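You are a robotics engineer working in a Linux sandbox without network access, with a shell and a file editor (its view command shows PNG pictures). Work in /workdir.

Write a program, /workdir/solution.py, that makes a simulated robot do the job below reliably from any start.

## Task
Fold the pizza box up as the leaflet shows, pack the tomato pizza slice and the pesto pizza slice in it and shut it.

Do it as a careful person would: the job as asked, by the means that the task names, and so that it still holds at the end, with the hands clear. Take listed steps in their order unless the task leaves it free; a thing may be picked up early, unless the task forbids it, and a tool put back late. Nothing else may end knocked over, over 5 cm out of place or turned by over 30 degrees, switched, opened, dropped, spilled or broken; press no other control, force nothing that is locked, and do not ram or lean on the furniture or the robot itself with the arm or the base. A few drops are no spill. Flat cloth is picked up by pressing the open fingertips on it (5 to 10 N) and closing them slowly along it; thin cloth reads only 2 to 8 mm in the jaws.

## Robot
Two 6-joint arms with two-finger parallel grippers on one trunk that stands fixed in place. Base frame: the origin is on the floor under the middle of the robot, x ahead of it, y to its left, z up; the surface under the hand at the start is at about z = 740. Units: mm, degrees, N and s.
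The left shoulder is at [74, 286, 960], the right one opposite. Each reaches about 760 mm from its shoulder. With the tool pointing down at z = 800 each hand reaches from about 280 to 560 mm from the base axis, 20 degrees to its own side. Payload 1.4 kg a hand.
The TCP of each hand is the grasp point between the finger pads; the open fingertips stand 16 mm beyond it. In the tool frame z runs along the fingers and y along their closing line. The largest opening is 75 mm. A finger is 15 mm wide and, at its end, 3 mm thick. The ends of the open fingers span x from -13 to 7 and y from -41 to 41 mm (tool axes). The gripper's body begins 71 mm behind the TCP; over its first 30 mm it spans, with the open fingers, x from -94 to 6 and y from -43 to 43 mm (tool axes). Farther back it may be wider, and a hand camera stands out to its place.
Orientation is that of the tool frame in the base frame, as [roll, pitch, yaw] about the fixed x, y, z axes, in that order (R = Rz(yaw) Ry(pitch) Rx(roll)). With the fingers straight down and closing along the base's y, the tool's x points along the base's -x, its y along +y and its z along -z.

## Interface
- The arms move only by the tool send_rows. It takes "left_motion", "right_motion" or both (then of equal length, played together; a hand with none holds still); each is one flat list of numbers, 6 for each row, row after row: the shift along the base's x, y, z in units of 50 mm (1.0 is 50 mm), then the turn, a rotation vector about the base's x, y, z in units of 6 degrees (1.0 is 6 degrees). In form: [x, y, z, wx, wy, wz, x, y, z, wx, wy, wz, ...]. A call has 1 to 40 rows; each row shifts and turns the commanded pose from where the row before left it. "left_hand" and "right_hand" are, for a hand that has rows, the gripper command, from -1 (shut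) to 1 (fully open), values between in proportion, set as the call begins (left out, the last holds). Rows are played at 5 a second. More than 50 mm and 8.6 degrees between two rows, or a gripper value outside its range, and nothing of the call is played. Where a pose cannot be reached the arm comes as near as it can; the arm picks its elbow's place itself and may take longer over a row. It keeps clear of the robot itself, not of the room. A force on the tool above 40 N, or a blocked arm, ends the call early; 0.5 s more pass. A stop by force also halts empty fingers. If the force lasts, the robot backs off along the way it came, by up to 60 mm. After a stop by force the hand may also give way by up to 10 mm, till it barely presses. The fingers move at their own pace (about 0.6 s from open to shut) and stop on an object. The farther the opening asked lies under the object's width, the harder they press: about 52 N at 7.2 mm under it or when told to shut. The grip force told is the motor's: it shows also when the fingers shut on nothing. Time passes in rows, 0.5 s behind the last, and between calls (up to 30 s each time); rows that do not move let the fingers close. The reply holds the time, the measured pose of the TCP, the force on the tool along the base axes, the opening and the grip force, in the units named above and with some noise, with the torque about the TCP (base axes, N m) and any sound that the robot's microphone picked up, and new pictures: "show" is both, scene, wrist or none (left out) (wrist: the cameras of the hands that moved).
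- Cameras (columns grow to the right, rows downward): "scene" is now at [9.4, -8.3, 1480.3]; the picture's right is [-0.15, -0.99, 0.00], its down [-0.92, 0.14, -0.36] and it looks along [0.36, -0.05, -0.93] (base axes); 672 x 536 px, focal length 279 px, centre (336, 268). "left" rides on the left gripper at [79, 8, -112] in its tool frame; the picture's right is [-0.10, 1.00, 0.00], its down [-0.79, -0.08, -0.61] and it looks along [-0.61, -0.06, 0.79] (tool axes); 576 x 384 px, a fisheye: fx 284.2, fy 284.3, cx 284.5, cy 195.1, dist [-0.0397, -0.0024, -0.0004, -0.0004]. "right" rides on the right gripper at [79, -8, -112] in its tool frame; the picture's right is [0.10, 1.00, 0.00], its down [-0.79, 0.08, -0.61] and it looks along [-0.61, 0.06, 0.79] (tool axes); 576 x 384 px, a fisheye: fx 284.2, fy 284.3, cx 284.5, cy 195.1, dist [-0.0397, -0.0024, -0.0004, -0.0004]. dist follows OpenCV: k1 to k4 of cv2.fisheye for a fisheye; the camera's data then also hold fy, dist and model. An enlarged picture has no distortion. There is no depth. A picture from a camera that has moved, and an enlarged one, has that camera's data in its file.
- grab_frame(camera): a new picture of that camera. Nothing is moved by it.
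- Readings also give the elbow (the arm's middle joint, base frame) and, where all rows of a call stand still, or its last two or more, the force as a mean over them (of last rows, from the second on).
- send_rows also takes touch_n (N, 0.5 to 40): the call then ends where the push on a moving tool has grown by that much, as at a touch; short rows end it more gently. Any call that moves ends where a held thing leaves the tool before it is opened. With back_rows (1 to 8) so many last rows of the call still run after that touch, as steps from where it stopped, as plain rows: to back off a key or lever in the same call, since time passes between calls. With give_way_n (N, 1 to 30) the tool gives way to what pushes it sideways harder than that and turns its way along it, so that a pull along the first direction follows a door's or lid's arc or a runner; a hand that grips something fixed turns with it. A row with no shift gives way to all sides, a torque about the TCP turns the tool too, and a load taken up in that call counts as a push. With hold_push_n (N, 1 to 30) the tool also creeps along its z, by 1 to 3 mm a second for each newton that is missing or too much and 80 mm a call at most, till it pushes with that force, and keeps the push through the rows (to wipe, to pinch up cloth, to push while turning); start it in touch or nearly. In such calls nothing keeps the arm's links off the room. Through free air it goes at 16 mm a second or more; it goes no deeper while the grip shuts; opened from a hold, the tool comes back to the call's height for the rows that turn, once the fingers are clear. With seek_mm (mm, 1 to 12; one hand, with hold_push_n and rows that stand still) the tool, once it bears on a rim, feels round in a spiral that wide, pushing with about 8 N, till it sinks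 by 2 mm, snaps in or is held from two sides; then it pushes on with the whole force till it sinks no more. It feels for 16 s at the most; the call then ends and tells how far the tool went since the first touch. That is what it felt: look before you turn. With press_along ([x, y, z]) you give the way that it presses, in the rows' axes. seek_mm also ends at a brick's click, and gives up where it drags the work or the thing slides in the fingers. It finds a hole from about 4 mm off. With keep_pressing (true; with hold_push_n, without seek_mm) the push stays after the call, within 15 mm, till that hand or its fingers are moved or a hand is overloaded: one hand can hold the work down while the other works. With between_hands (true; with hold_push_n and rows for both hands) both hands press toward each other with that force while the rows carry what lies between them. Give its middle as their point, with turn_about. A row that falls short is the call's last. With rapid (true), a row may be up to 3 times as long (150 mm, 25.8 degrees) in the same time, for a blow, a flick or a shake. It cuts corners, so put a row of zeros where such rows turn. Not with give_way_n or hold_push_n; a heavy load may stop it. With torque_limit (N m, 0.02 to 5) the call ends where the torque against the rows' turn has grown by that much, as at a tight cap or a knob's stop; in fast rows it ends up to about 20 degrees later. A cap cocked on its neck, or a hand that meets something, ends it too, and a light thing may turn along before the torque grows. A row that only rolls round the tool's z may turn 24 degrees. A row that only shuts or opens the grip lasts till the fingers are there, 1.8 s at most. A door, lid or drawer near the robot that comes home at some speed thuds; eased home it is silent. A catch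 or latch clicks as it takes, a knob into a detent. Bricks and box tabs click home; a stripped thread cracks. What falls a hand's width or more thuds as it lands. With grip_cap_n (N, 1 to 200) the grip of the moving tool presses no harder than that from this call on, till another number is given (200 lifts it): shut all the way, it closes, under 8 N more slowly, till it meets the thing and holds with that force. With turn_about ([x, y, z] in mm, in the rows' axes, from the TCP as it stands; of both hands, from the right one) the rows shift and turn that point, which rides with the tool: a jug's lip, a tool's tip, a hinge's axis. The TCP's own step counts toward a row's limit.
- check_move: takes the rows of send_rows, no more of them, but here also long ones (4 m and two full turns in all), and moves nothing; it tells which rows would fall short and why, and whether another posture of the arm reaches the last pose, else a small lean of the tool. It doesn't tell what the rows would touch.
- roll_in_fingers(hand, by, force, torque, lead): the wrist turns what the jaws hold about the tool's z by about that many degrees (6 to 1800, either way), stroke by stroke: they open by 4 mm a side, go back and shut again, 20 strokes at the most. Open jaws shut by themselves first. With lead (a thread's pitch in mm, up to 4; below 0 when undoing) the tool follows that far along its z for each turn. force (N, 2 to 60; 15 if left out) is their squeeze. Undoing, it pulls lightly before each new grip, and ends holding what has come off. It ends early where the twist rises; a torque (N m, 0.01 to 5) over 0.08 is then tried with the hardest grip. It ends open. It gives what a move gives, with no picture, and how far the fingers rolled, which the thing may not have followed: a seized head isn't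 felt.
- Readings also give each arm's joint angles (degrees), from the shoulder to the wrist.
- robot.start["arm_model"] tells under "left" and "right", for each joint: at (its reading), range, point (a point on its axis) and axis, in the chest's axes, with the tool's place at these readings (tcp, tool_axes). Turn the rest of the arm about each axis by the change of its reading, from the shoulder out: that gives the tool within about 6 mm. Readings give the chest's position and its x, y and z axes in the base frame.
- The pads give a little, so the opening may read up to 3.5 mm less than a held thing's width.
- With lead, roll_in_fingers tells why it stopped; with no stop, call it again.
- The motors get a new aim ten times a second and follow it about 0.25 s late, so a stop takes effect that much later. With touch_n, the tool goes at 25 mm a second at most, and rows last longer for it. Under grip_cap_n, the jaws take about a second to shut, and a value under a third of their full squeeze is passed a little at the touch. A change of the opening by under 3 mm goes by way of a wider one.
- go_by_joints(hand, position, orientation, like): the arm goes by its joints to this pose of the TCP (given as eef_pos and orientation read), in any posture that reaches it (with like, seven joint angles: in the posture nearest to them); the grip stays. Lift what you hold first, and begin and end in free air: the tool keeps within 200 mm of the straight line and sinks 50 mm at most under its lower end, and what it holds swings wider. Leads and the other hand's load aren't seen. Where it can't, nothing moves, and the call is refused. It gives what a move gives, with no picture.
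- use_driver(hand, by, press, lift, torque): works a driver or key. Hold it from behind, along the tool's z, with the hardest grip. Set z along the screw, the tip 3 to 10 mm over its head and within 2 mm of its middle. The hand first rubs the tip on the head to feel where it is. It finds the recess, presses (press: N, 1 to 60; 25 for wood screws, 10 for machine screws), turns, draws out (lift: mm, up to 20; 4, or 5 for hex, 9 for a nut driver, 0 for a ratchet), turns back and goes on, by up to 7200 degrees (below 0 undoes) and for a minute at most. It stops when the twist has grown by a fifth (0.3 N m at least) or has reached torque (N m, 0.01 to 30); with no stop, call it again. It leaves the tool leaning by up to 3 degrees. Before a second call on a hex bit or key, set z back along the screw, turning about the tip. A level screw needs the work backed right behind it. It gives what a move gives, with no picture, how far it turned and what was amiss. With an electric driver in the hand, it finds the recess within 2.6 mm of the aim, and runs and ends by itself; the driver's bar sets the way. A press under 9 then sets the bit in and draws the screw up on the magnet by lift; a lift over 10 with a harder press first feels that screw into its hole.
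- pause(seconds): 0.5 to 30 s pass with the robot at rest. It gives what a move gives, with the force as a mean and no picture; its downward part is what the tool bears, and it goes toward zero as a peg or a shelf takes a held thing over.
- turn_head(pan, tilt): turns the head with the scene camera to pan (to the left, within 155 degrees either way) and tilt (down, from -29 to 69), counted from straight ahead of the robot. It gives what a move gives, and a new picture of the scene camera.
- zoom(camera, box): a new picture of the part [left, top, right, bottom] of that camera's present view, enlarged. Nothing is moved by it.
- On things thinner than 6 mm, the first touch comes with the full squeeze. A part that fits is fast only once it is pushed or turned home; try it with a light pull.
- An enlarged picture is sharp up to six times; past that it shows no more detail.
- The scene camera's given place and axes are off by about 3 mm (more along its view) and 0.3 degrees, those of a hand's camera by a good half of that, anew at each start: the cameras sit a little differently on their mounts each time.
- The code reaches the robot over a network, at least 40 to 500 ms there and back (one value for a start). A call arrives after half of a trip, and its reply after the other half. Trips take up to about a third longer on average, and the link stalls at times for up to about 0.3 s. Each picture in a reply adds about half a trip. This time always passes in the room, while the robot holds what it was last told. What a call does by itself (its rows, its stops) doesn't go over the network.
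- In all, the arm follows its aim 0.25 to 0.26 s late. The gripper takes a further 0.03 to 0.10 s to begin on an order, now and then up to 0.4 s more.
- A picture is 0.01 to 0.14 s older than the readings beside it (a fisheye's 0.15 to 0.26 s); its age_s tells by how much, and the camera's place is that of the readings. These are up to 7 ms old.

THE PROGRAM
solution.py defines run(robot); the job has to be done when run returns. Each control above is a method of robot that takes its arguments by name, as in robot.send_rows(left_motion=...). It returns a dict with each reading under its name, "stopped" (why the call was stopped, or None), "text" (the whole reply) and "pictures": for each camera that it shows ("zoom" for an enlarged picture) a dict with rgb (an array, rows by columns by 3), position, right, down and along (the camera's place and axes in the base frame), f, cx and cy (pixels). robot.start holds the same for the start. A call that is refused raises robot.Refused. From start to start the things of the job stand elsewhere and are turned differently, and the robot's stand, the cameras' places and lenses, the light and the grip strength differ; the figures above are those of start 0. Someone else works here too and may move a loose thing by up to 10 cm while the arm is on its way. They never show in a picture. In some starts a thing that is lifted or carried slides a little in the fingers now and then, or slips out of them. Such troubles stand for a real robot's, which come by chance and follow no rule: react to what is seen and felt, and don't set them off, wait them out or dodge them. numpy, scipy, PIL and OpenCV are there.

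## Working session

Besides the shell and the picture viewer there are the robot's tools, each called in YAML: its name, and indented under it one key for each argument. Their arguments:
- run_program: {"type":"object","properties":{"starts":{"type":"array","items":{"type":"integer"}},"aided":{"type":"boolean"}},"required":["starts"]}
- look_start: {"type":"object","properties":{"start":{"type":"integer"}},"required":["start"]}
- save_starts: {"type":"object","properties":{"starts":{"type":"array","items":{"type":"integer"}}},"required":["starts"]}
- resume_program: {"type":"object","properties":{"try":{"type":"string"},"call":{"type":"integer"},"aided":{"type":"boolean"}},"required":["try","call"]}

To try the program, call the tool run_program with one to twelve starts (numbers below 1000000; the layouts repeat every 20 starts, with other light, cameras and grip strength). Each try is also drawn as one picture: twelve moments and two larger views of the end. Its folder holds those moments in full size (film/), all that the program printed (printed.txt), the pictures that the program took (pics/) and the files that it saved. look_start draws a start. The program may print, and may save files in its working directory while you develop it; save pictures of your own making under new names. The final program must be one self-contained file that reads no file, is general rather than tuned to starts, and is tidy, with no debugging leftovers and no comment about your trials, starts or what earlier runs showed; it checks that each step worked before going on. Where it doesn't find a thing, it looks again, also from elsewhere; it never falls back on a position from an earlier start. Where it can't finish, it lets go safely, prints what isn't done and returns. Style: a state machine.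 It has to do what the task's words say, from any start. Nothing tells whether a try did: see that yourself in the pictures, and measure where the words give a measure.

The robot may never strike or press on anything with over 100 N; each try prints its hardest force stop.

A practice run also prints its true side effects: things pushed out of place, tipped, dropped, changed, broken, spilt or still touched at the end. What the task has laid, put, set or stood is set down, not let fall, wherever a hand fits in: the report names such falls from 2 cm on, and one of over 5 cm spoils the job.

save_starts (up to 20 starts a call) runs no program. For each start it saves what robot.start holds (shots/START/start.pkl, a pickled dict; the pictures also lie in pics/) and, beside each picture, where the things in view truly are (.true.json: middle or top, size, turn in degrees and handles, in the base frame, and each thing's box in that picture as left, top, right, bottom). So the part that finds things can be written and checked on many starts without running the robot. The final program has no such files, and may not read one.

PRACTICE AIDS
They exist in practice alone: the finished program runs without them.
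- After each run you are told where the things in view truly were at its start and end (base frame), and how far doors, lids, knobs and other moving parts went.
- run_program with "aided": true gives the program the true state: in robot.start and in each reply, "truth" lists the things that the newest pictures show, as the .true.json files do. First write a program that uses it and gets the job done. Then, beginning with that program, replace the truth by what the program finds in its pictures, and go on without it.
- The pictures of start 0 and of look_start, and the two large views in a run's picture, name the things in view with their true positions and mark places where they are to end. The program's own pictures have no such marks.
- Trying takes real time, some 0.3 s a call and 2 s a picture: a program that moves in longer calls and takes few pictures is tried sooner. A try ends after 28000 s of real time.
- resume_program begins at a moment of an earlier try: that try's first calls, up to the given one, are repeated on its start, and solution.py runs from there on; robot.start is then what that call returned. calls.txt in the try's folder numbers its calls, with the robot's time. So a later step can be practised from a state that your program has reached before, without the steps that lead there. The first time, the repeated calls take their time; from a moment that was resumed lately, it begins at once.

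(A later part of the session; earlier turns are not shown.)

resume_program:
  try: "052_start6"
  call: 276
  aided: true

```text
start 6: the program ran to its end; ended at 1048 s after 46 calls; force stops 1, the hardest at 40 N; side effects: pizza left dust is still touched; picture: runs/054_start6/film.png
truly, at the start (base frame, mm): pizza box middle [356.0, 120.0, 741.0], turned 1.0 degrees; tomato pizza slice middle [458.0, -245.0, 763.0], turned -113.0 degrees; pizza box inside top [356.0, 122.0, 743.0], turned 1.0 degrees; pesto pizza slice middle [547.0, -290.0, 763.0], turned -120.0 degrees; pizza box lid flap middle [352.0, 421.0, 741.0], turned to 0.0 degrees (shut 90.0, open 0.0); pizza box lid middle [353.0, 326.0, 741.0], turned to 0.0 degrees (shut 90.0, open 0.0); pizza box right lid wing middle [444.0, 330.0, 741.0], turned to 0.0 degrees (shut 90.0, open 0.0); pizza box left lid wing middle [262.0, 327.0, 741.0], turned to 0.0 degrees (shut 90.0, open 0.0); slim beaker middle [400.0, -790.0, 796.0], turned -90.0 degrees; pizza box back wall middle [354.0, 226.0, 741.0], turned to -0.0 degrees (shut 90.0, open 0.0); pizza box right back ear middle [454.0, 226.0, 741.0], turned to 0.0 degrees (shut 90.0, open 0.0); beaker ring middle [256.0, -839.0, 748.0], turned -82.0 degrees; pizza box left back ear middle [255.0, 223.0, 741.0], turned to 0.0 degrees (shut 90.0, open 0.0); spacer tube middle [430.0, -900.0, 790.0], turned -90.0 degrees; leaflet middle [656.0, 231.0, 873.0], turned -80.0 degrees; serving board middle [502.0, -267.0, 746.0], turned -116.0 degrees
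truly, at the end (base frame, mm): pizza box middle [379.0, 95.0, 742.0], turned -14.0 degrees; tomato pizza slice middle [458.0, -245.0, 763.0], turned -113.0 degrees; pizza box inside top [379.0, 96.0, 743.0], turned -14.0 degrees; pesto pizza slice middle [547.0, -290.0, 763.0], turned -120.0 degrees; pizza box left lid wing middle [344.0, 317.0, 751.0], turned to 40.7 degrees (shut 90.0, open 0.0); pizza box lid middle [428.0, 294.0, 741.0], turned to 0.1 degrees (shut 90.0, open 0.0); pizza box lid flap middle [451.0, 387.0, 742.0], turned to 0.5 degrees (shut 90.0, open 0.0); pizza box left back ear middle [340.0, 191.0, 760.0], turned to 88.2 degrees (shut 90.0, open 0.0); pizza box back wall middle [404.0, 197.0, 742.0], turned to -0.1 degrees (shut 90.0, open 0.0); pizza box right lid wing middle [517.0, 274.0, 742.0], turned to 0.8 degrees (shut 90.0, open 0.0); pizza box right back ear middle [458.0, 161.0, 760.0], turned to 88.8 degrees (shut 90.0, open 0.0); pizza box left side middle [299.0, 114.0, 760.0], turned to 89.0 degrees (shut 90.0, open 0.0); pizza box right side middle [458.0, 75.0, 760.0], turned to 89.3 degrees (shut 90.0, open 0.0); pizza box inner wall middle [360.0, 17.0, 762.0], turned to 100.3 degrees (shut 90.0, open 0.0); pizza box wall top middle [359.0, 13.0, 779.0], turned to 78.4 degrees (shut 90.0, open 0.0); pizza box front wall middle [358.0, 10.0, 760.0], turned to 89.3 degrees (shut 90.0, open 0.0)
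truly, parts that move: pizza box lid flap turns from 90 (shut) to 0 (open) degrees: 0 at the start, 0 to 0.5 on the way, 0.5 at the end; pizza box lid turns from 90 (shut) to 0 (open) degrees: 0 at the start, 0 to 0.2 on the way, 0.1 at the end; pizza box right lid wing turns from 90 (shut) to 0 (open) degrees: 0 at the start, 0 to 0.9 on the way, 0.8 at the end; pizza box left lid wing turns from 90 (shut) to 0 (open) degrees: 0 at the start, 0 to 76.1 on the way, 40.7 at the end; pizza box back wall turns from 90 (shut) to 0 (open) degrees: -0 at the start, -0.2 to -0 on the way, -0.1 at the end; pizza box right back ear turns from 90 (shut) to 0 (open) degrees: 0 at the start, 0 to 89 on the way, 88.8 at the end; pizza box left back ear turns from 90 (shut) to 0 (open) degrees: 0 at the start, 0 to 88.3 on the way, 88.2 at the end; pizza box wall top turns from 90 (shut) to 0 (open) degrees: 76.5 at the start, 76.5 to 78.4 on the way, 78.4 at the end
```

```bash
cd /workdir; sh S | sed 's/front=89 //g; s/inner=[0-9]* //g;s/top=[0-9]* //'
```

```text
=== runs/054_start6
   touch 280 in [-5.7  0.2 40.2] w 0.0 g 36.7 roll -0 F [ 0.1 -0.3 -2.3] |3| T(346,101,0,-5,0) top=76
   press 281 in [-20.8  -5.6   0. ] w 0.0 g 36.7 roll -4 F [-0.5 -0.3 -1.9] |2| T(346,101,0,-5,0) top=76
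   up 283 in [-6.2  1.6 64.2] w 0.0 g 37.1 roll -0 F [0.1 0.  0.4] |1| T(346,101,0,-5,0) top=77
== checkpoint placed call 283
  stroke wing- th0 -1 inner -40 r0 -3.0 lag [  0.1   4.2   0.6 -16.9   3.4   3.7]
   squeeze 292 in [-30.2  -2.6  -1.3] w 60.7 g 15.3 roll -1 F [ -4.7  -0.7 -28. ] |28| T(344,102,1,-5,0) wing-=3
   lift 293 in [-31.9  -2.7  -3.2] w 53.0 g 10.8 roll 22 F [ -5.6  -1.1 -24.6] |28| T(344,102,1,-5,0) wing-=57
REST see 297 l 129/129 B(347,100,-5.5) front=90 wing-=27 | T(345,103,1,-5,0) top=78 wing-=26
  stroke wing- th0 26 inner -44 r0 -1.7 lag [  0.1   3.    0.1 -14.3   2.1   3.1]
   A 90 18 51 305 in [-46.1  -4.7  -1.8] w 48.2 g 0.0 roll 17 F [ -6.1  -0.9 -18.3] |22| T(356,103,1,-6,0) wing-=70
   B 114 26 40 306 in [-54.5  -6.7  -2.5] w 37.9 g 0.0 roll 23 F [ -6.9  -0.2 -20.5] |23| T(366,101,1,-8,0) wing-=75
   B 133 26 33 307 in [-54.4  -6.3  -2.4] w 32.5 g 7.9 roll 23 F [ -7.4  -0.  -21.6] |22| T(368,101,1,-9,0) wing-=76
   B 152 23 25 308 in [-57.8  -7.2  -2.1] w 23.9 g 4.2 roll 20 F [ -7.3   0.4 -22.8] |22| T(373,97,1,-12,0) wing-=63
REST see 313 l 68/85 B(358,99,-13.7) front=90 wing-=41 | T(374,96,1,-12,0) top=78 wing-=41
  stroke wing- th0 45 inner -47 r0 5.1 lag [  0.3   3.7   0.5 -14.4   1.3   3.1]
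   A 91 17 54 321 in [-38.6  -1.8  -0.6] w 49.9 g 0.0 roll 18 F [ -5.7  -0.4 -19.4] |23| T(375,96,1,-13,0) wing-=64
  NOTE 322 stopped in row 2 (left hand): the force on the tool passed its limit at 40 N (the readings are from after the stop); the commanded pose is now the measured one
TROUBLE the arm stopped: stopped in row 2 (left hand): the force on the tool passed its limit at 40 N (the readings are from after the stop); the commanded pose is now th
== checkpoint fail call 322
```

```bash
cd /workdir; ls; ls src dev; wc -l src/*.py dev/*.py; cat mk.py; cat L; cat S; nproc; free -g
```

```text
L
S
b.sh
dev
geo.py
mk.py
mont.py
pics
rect.py
runs
shots
solution.py
src
start0
dev:
dbg.py
e1.py
e2.py
e3.py
e4.py
lib0.py
map.py
model.py
off.py
t1.py
t2.py
t3.py
t4.py
t5.py
t6.py
t7.py
t8.py
t9.py
tf.py
track0.py
x1.py
y1.py
y2.py
y3.py
z1.py
z2.py
z3.py
z4.py
z5.py
z6.py
zlib.py

src:
a_geometry.py
b_blank.py
c_arm.py
d_sight.py
e_motion.py
f_folds.py
    85 src/a_geometry.py
   101 src/b_blank.py
   126 src/c_arm.py
   338 src/d_sight.py
   125 src/e_motion.py
    40 src/f_folds.py
    57 dev/dbg.py
    20 dev/e1.py
    49 dev/e2.py
    26 dev/e3.py
    20 dev/e4.py
    94 dev/lib0.py
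    14 dev/map.py
    42 dev/model.py
     7 dev/off.py
    43 dev/t1.py
    16 dev/t2.py
    27 dev/t3.py
    45 dev/t4.py
    15 dev/t5.py
    20 dev/t6.py
    34 dev/t7.py
    17 dev/t8.py
     9 dev/t9.py
     8 dev/tf.py
   101 dev/track0.py
   121 dev/x1.py
    30 dev/y1.py
    23 dev/y2.py
    17 dev/y3.py
    44 dev/z1.py
     4 dev/z2.py
     6 dev/z3.py
     6 dev/z4.py
    16 dev/z5.py
     9 dev/z6.py
    69 dev/zlib.py
  1824 total
import sys,glob,base64,pickle
# mk.py exp [run tag]
s=''.join(open(f).read()+'\n' for f in sorted(glob.glob('src/*.py')))
if sys.argv[1]!='final':
    cp=None
    if len(sys.argv)>2:
        f=glob.glob('runs/%s*/cp_%s.pkl'%(sys.argv[2],sys.argv[3]))[0]; cp=base64.b64encode(open(f,'rb').read()); print(f,'call',pickle.load(open(f,'rb'))[0])
    s+='CHECKPOINT=%r\n'%cp+open('dev/dbg.py').read()+open('dev/x1.py').read()+open('dev/zlib.py').read()+open('dev/%s.py'%sys.argv[1]).read()
open('solution.py','w').write(s.rstrip()+'\n')
compile(s,'solution.py','exec')
for d in $(ls -d runs/*|tail -${1:-1}); do echo "=== $d"; cat $d/log.txt; done
sh L $1 | sed 's/[fb]e[+-]=8[0-9] //g; s/[fb]e[+-]=9[01] //g; s/side[+-]=[89][0-9] //g' | cut -c1-${2:-170} | grep -v '^ see\|choose\|trim\| set '
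2
               total        used        free      shared  buff/cache   available
Mem:               3           0           3           0           0           3
Swap:              0           0           0
```

```bash
cd /workdir; cat src/a_geometry.py src/b_blank.py src/c_arm.py
```

```text
"""Folds a pizza box from its flat blank, packs two slices in it and shuts it.

Units are mm, degrees and N. The box frame has its origin on the table under the
middle of the box's floor, +y toward the lid and +z up.
"""
import cmath
import itertools
import math
import re
from collections import namedtuple

import cv2
import numpy as np
from scipy.spatial.transform import Rotation

# --------------------------------------------------------------------------- geometry

X, Y, Z = np.eye(3)
HANDS = ('left', 'right')


def sin(degrees):
    return math.sin(math.radians(degrees))


def cos(degrees):
    return math.cos(math.radians(degrees))


def bearing(x, y):
    return math.degrees(math.atan2(y, x))


def wrap(degrees):
    return (degrees + 180) % 360 - 180


def vec(*values):
    return np.array(values, float)


def unit(v):
    return v / (np.linalg.norm(v, axis=-1, keepdims=True) + 1e-12)


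def turn(axis, degrees):
    """Matrix of a turn about a unit axis."""
    x, y, z = axis
    k = np.array([[0, -z, y], [z, 0, -x], [-y, x, 0]])
    return np.eye(3) + sin(degrees) * k + (1 - cos(degrees)) * k @ k


def turn_vector(matrix):
    return np.degrees(Rotation.from_matrix(matrix).as_rotvec())


def turn_matrix(vector):
    return Rotation.from_rotvec(np.radians(vector)).as_matrix()


class Frame(namedtuple('Frame', 'R t')):
    """A rigid placement: maps local points to its parent's frame."""

    def __call__(self, points):
        return np.asarray(points, float) @ self.R.T + self.t

    def __mul__(self, other):
        return Frame(self.R @ other.R, self(other.t))

    def inverse(self):
        return Frame(self.R.T, -self.t @ self.R)


def flat(x, y, yaw, z=0.0):
    return Frame(turn(Z, yaw), vec(x, y, z))


def swing(point, axis, degrees):
    """A turn about the line through a point."""
    R = turn(axis, degrees)
    return Frame(R, point - R @ point)


HOME = flat(0, 0, 0)

# --------------------------------------------------------------------------- the blank

HALF = 1.5


def mirror(outline):
    return [(-x, y) for x, y in outline[::-1]]


def symmetric(outline):
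    return outline + mirror(outline)


SIDE = [(81.5, -83.2), (118, -83.2), (118, 83.2), (81.5, 83.2)]
FRONT_EAR = [(84, -83.2), (84, -129.3), (106.5, -129.3), (116.2, -110), (116.2, -83.2)]
BACK_EAR = [(84, 83.2), (116.2, 83.2), (116.2, 108), (106.5, 127.6), (84, 127.6)]
WING = [(77, 130), (82, 131), (88, 135), (95, 143.5), (106, 161.5), (106, 268.8), (77, 280)]
SLOT = [(26, -81.7), (26, -77), (62.5, -77), (62.5, -81.7)]

Panel = namedtuple('Panel', 'parent hinge axis outline')
PANELS = {
    'base': Panel(None, None, None, symmetric([(81.5, -86.6), (81.5, 86.6)])),
    'side+': Panel('base', vec(81.5, 0, 0), -Y, SIDE),
    'side-': Panel('base', vec(-81.5, 0, 0), Y, mirror(SIDE)),
    'front ear+': Panel('side+', vec(100, -83.2, 0), -X, FRONT_EAR),
    'front ear-': Panel('side-', vec(-100, -83.2, 0), -X, mirror(FRONT_EAR)),
    'back ear+': Panel('side+', vec(100, 83.2, 0), X, BACK_EAR),
    'back ear-': Panel('side-', vec(-100, 83.2, 0), X, mirror(BACK_EAR)),
    'front': Panel('base', vec(0, -86.6, 0), -X,
                   symmetric([(82.5, -123.7), (82.5, -91), (81, -86.6)])),
    'top': Panel('front', vec(0, -123.7, 0), -X, symmetric([(78, -130.5), (78, -123.7)])),
    'inner': Panel('top', vec(0, -130.5, 0), -X, symmetric(
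        [(26, -164), (28, -167), (60, -167), (62, -164), (75, -164), (78, -130.5)])),
    'back': Panel('base', vec(0, 86.6, 0), X, symmetric([(81, 86.6), (81, 123.7)])),
    'lid': Panel('back', vec(0, 123.7, 0), X, symmetric([(77, 123.7), (77, 286.9)])),
    'wing+': Panel('lid', vec(77, 210, 0), -Y, WING),
    'wing-': Panel('lid', vec(-77, 210, 0), Y, mirror(WING)),
    'flap': Panel('lid', vec(0, 286.9, 0), X, symmetric([(71.5, 286.9), (60.3, 315.5)])),
}
NAMES = list(PANELS)
CREASES = NAMES[1:]


def lineage(name):
    """The creases that carry a panel, its own first."""
    return [name] + lineage(PANELS[name].parent) if PANELS[name].parent else []


def panel_frames(angles):
    """Where each panel's part of the flat pattern lies in the box frame."""
    frames = {'base': flat(0, 0, 0, HALF)}
    for name, angle in zip(CREASES, angles):
        panel = PANELS[name]
        frames[name] = frames[panel.parent] * swing(panel.hinge, panel.axis, angle)
    return list(frames.values())


class Pattern:
    """The flat pattern as a lookup table, and points along all of its edges."""
    CORNER, SCALE, GAP = vec(-125, -175), 4, 4.0

    def __init__(self):
        shapes = [(k, p.outline) for k, p in enumerate(PANELS.values())]
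        slots = [SLOT, mirror(SLOT)]
        self.table = np.full((500 * self.SCALE, 250 * self.SCALE), 255, np.uint8)
        for label, outline in shapes + [(255, slot) for slot in slots]:
            pixels = np.round((np.array(outline) - self.CORNER) * self.SCALE)
            cv2.fillPoly(self.table, [pixels.astype(np.int32)], label)
        rows = []
        for label, outline in shapes + [(0, slot) for slot in slots]:
            for a, b in zip(np.array(outline, float), np.roll(outline, -1, 0)):
                length, along = np.linalg.norm(b - a), unit(b - a)
                count = int(length / self.GAP - 0.2)
                rows += [[label, *(a + along * (1 + (i + 0.5) / count * (length - 2))), 0, *along, 0]
                         for i in range(count)]
        rows = np.array(rows)
        self.owner, self.points, self.along = rows[:, 0].astype(int), rows[:, 1:4], rows[:, 4:7]
        self.outward = np.cross(self.along, Z)
        self.carries = np.array([[c in lineage(n) for c in CREASES] for n in NAMES])

    def label(self, xy):
        index = (xy - self.CORNER) * self.SCALE + 0.5
        index = np.clip(index, 0, vec(*self.table.shape[::-1]) - 1).astype(int)
        return self.table[index[..., 1], index[..., 0]]

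    def cast(self, frames, eye, rays, skip=None, panels=None):
        """How far along each ray the first panel lies, and which it is (-1 for none)."""
        reach, which = np.full(len(rays), np.inf), np.full(len(rays), -1)
        for k in range(len(frames)) if panels is None else panels:
            start, way = frames[k].inverse()(eye), rays @ frames[k].R
            for face in (-HALF, 0, HALF):
                s = (face - start[2]) / (way[:, 2] + 1e-9)
                hit = (self.label(start[:2] + s[:, None] * way[:, :2]) == k) & (s > 0) & (s < reach)
                if skip is not None:
                    hit &= skip != k
                reach[hit], which[hit] = s[hit], k
        return reach, which


PATTERN = Pattern()

# --------------------------------------------------------------------------- the arms

TIP = vec(0, 0, 16)
OPEN = 75.0
JOINTS = [0, 1, 3, 4, 5, 6]
STIFFNESS = vec(80, 80, 80, 10, 10, 10)
PLAY = vec(0.33, 0.15, 0.12, 0.1, 0.22, 0.5)
DRAG = vec(0.16, 0.35, 0.25, 0.15, 0.2, 0.2)
SAG = vec(0, 0.06, 0.25, 0.5, 0.5, 1.5)

Pose = namedtuple('Pose', 'R t push at', defaults=(None, vec(0, 0, 0)))
Pose.__doc__ = """Tool axes, the middle between the fingertips, and a push made at a tool point."""


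def placed(frame, pose):
    push = None if pose.push is None else frame.R @ pose.push
    return Pose(frame.R @ pose.R, frame(pose.t), push, pose.at)


class Chain:
    """Kinematics of one arm, from the base frame to the middle between the fingertips."""

    def __init__(self, model, chest):
        self.zero = np.array(model['at'])[JOINTS]
        self.limits = np.array(model['range'])[JOINTS]
        self.axes = unit(np.array(model['axis'])[JOINTS]) @ chest.R.T
        self.points = chest(np.array(model['point'])[JOINTS])
        u, _, v = np.linalg.svd(np.array(model['tool_axes']).T)
        self.tool = chest * Frame(u @ v, model['tcp'] + u @ v @ TIP)
        roll = self.axes[5]
        self.wrist = self.points[5] + roll * ((self.points[4] - self.points[5]) @ roll)
        self.wrist_in_tool = self.tool.inverse()(self.wrist)
        self.ahead = np.cross(self.axes[1], Z)
        self.upright = np.cross(self.axes[4], self.axes[1])

    def forward(self, q):
        """The tool's frame, and each joint's axis and a point on it."""
        frame, axes, points = HOME, [], []
        for axis, point, angle in zip(self.axes, self.points, q - self.zero):
            axes.append(frame.R @ axis)
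            points.append(frame(point))
            frame = frame * swing(point, axis, angle)
        return frame * self.tool, np.array(axes), np.array(points)

    def inverse(self, pose):
        """Joint angles for a pose, and their least margin to a limit (below 0: out of reach)."""
        def planar(v):
            return complex(v @ self.ahead, v[2])

        def angle(c):
            return math.degrees(cmath.phase(c))

        origin, pitch_axis, roll_axis = self.points[0], self.axes[1], self.axes[5]
        wrist = pose.t + pose.R @ self.wrist_in_tool - origin
        pan = wrap(bearing(*self.ahead[:2]) - bearing(*wrist[:2]))
        back = turn(Z, pan)
        R = back @ pose.R @ self.tool.R.T
        spindle = R @ roll_axis
        sway = math.degrees(math.asin(roll_axis @ pitch_axis)
                            - math.asin(max(-1, min(1, spindle @ pitch_axis))))
        pitch = angle(planar(self.upright) / (planar(spindle) + 1e-9))
        rest = (turn(pitch_axis, pitch) @ turn(self.axes[4], sway)).T @ R @ self.axes[4]
        roll = bearing(rest @ self.axes[4], rest @ np.cross(roll_axis, self.axes[4]))
        shoulder, elbow, fore, centre = (planar(p - origin) for p in (*self.points[1:4], self.wrist))
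        goal = planar(back @ wrist) - (centre - fore) * cmath.rect(1, -math.radians(pitch)) - shoulder
        upper, lower = elbow - shoulder, fore - elbow
        bend = (abs(goal) ** 2 - abs(upper) ** 2 - abs(lower) ** 2) / (2 * abs(upper) * abs(lower))
        flex = math.degrees(math.acos(max(-1, min(1, bend)))) + angle(lower / upper)
        lift = angle((upper + lower * cmath.rect(1, -math.radians(flex))) / goal)
        middle = self.limits.mean(1)
        change = vec(-pan * self.axes[0, 2], lift, flex, pitch - lift - flex, sway, roll)
        q = middle + wrap(self.zero + change - middle)
        margins = np.minimum(q - self.limits[:, 0], self.limits[:, 1] - q)
        return q, min(margins.min(), (0.95 - bend) * 60)

    def nearest(self, pose):
        """A pose at the same place, turned as little as the joints' limits demand."""
        for _ in range(8):
            q, margin = self.inverse(pose)
            if margin > 2:
                break
            pose = Pose(self.forward(np.clip(q, self.limits[:, 0] + 5, self.limits[:, 1] - 5))[0].R, pose.t)
        return pose

    def torques(self, q, force, at):
        tool, axes, points = self.forward(q)
        return np.cross(axes, tool(at) - points) @ force / 1000

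    def sag(self, q):
        """How far the links hang below what the motors read."""
        tool, axes, points = self.forward(q)
        weights = (((points[1] + points[2]) / 2, 15, 1), ((points[2] + points[3]) / 2, 10, 2),
                   (points[4], 4, 3), (tool((-20, 0, -126)), 9, 5))
        load = sum(-np.cross(axes, centre - points)[:, 2] * weight * (np.arange(6) <= link)
                   for centre, weight, link in weights)
        return SAG * load / 1000


class Arm:
    """What is known of one arm: its readings, its last command and the slack in its joints."""

    def __init__(self, name, start):
        self.name = name
        self.chain = Chain(start['arm_model'][name], Frame(np.eye(3), vec(0, 0, start['chest position'][2])))
        self.q = np.array(start[name + '_joint angles'])[JOINTS]
        self.slack = np.zeros(6)
        self.lens_shift = np.zeros(3)
        self.read(start)
        self.command = self.reading

    def read(self, reply):
        R = Rotation.from_euler('xyz', reply[self.name + '_orientation'], degrees=True).as_matrix()
        self.reading = Frame(R, reply[self.name + '_eef_pos'] + R @ TIP)
        self.width = reply[self.name + '_grip_width']
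        self.squeeze = reply[self.name + '_grasp_force']
        self.force = np.array(reply[self.name + '_wrist_force'])
        self.follow(self.chain.inverse(self.reading)[0])

    def follow(self, q):
        """The links trail the motors within the joints' play."""
        self.slack = np.clip(self.slack - (q - self.q), -PLAY, PLAY)
        self.q = q

    def links(self, offsets):
        return self.q + self.slack + self.chain.sag(self.q) + offsets
```

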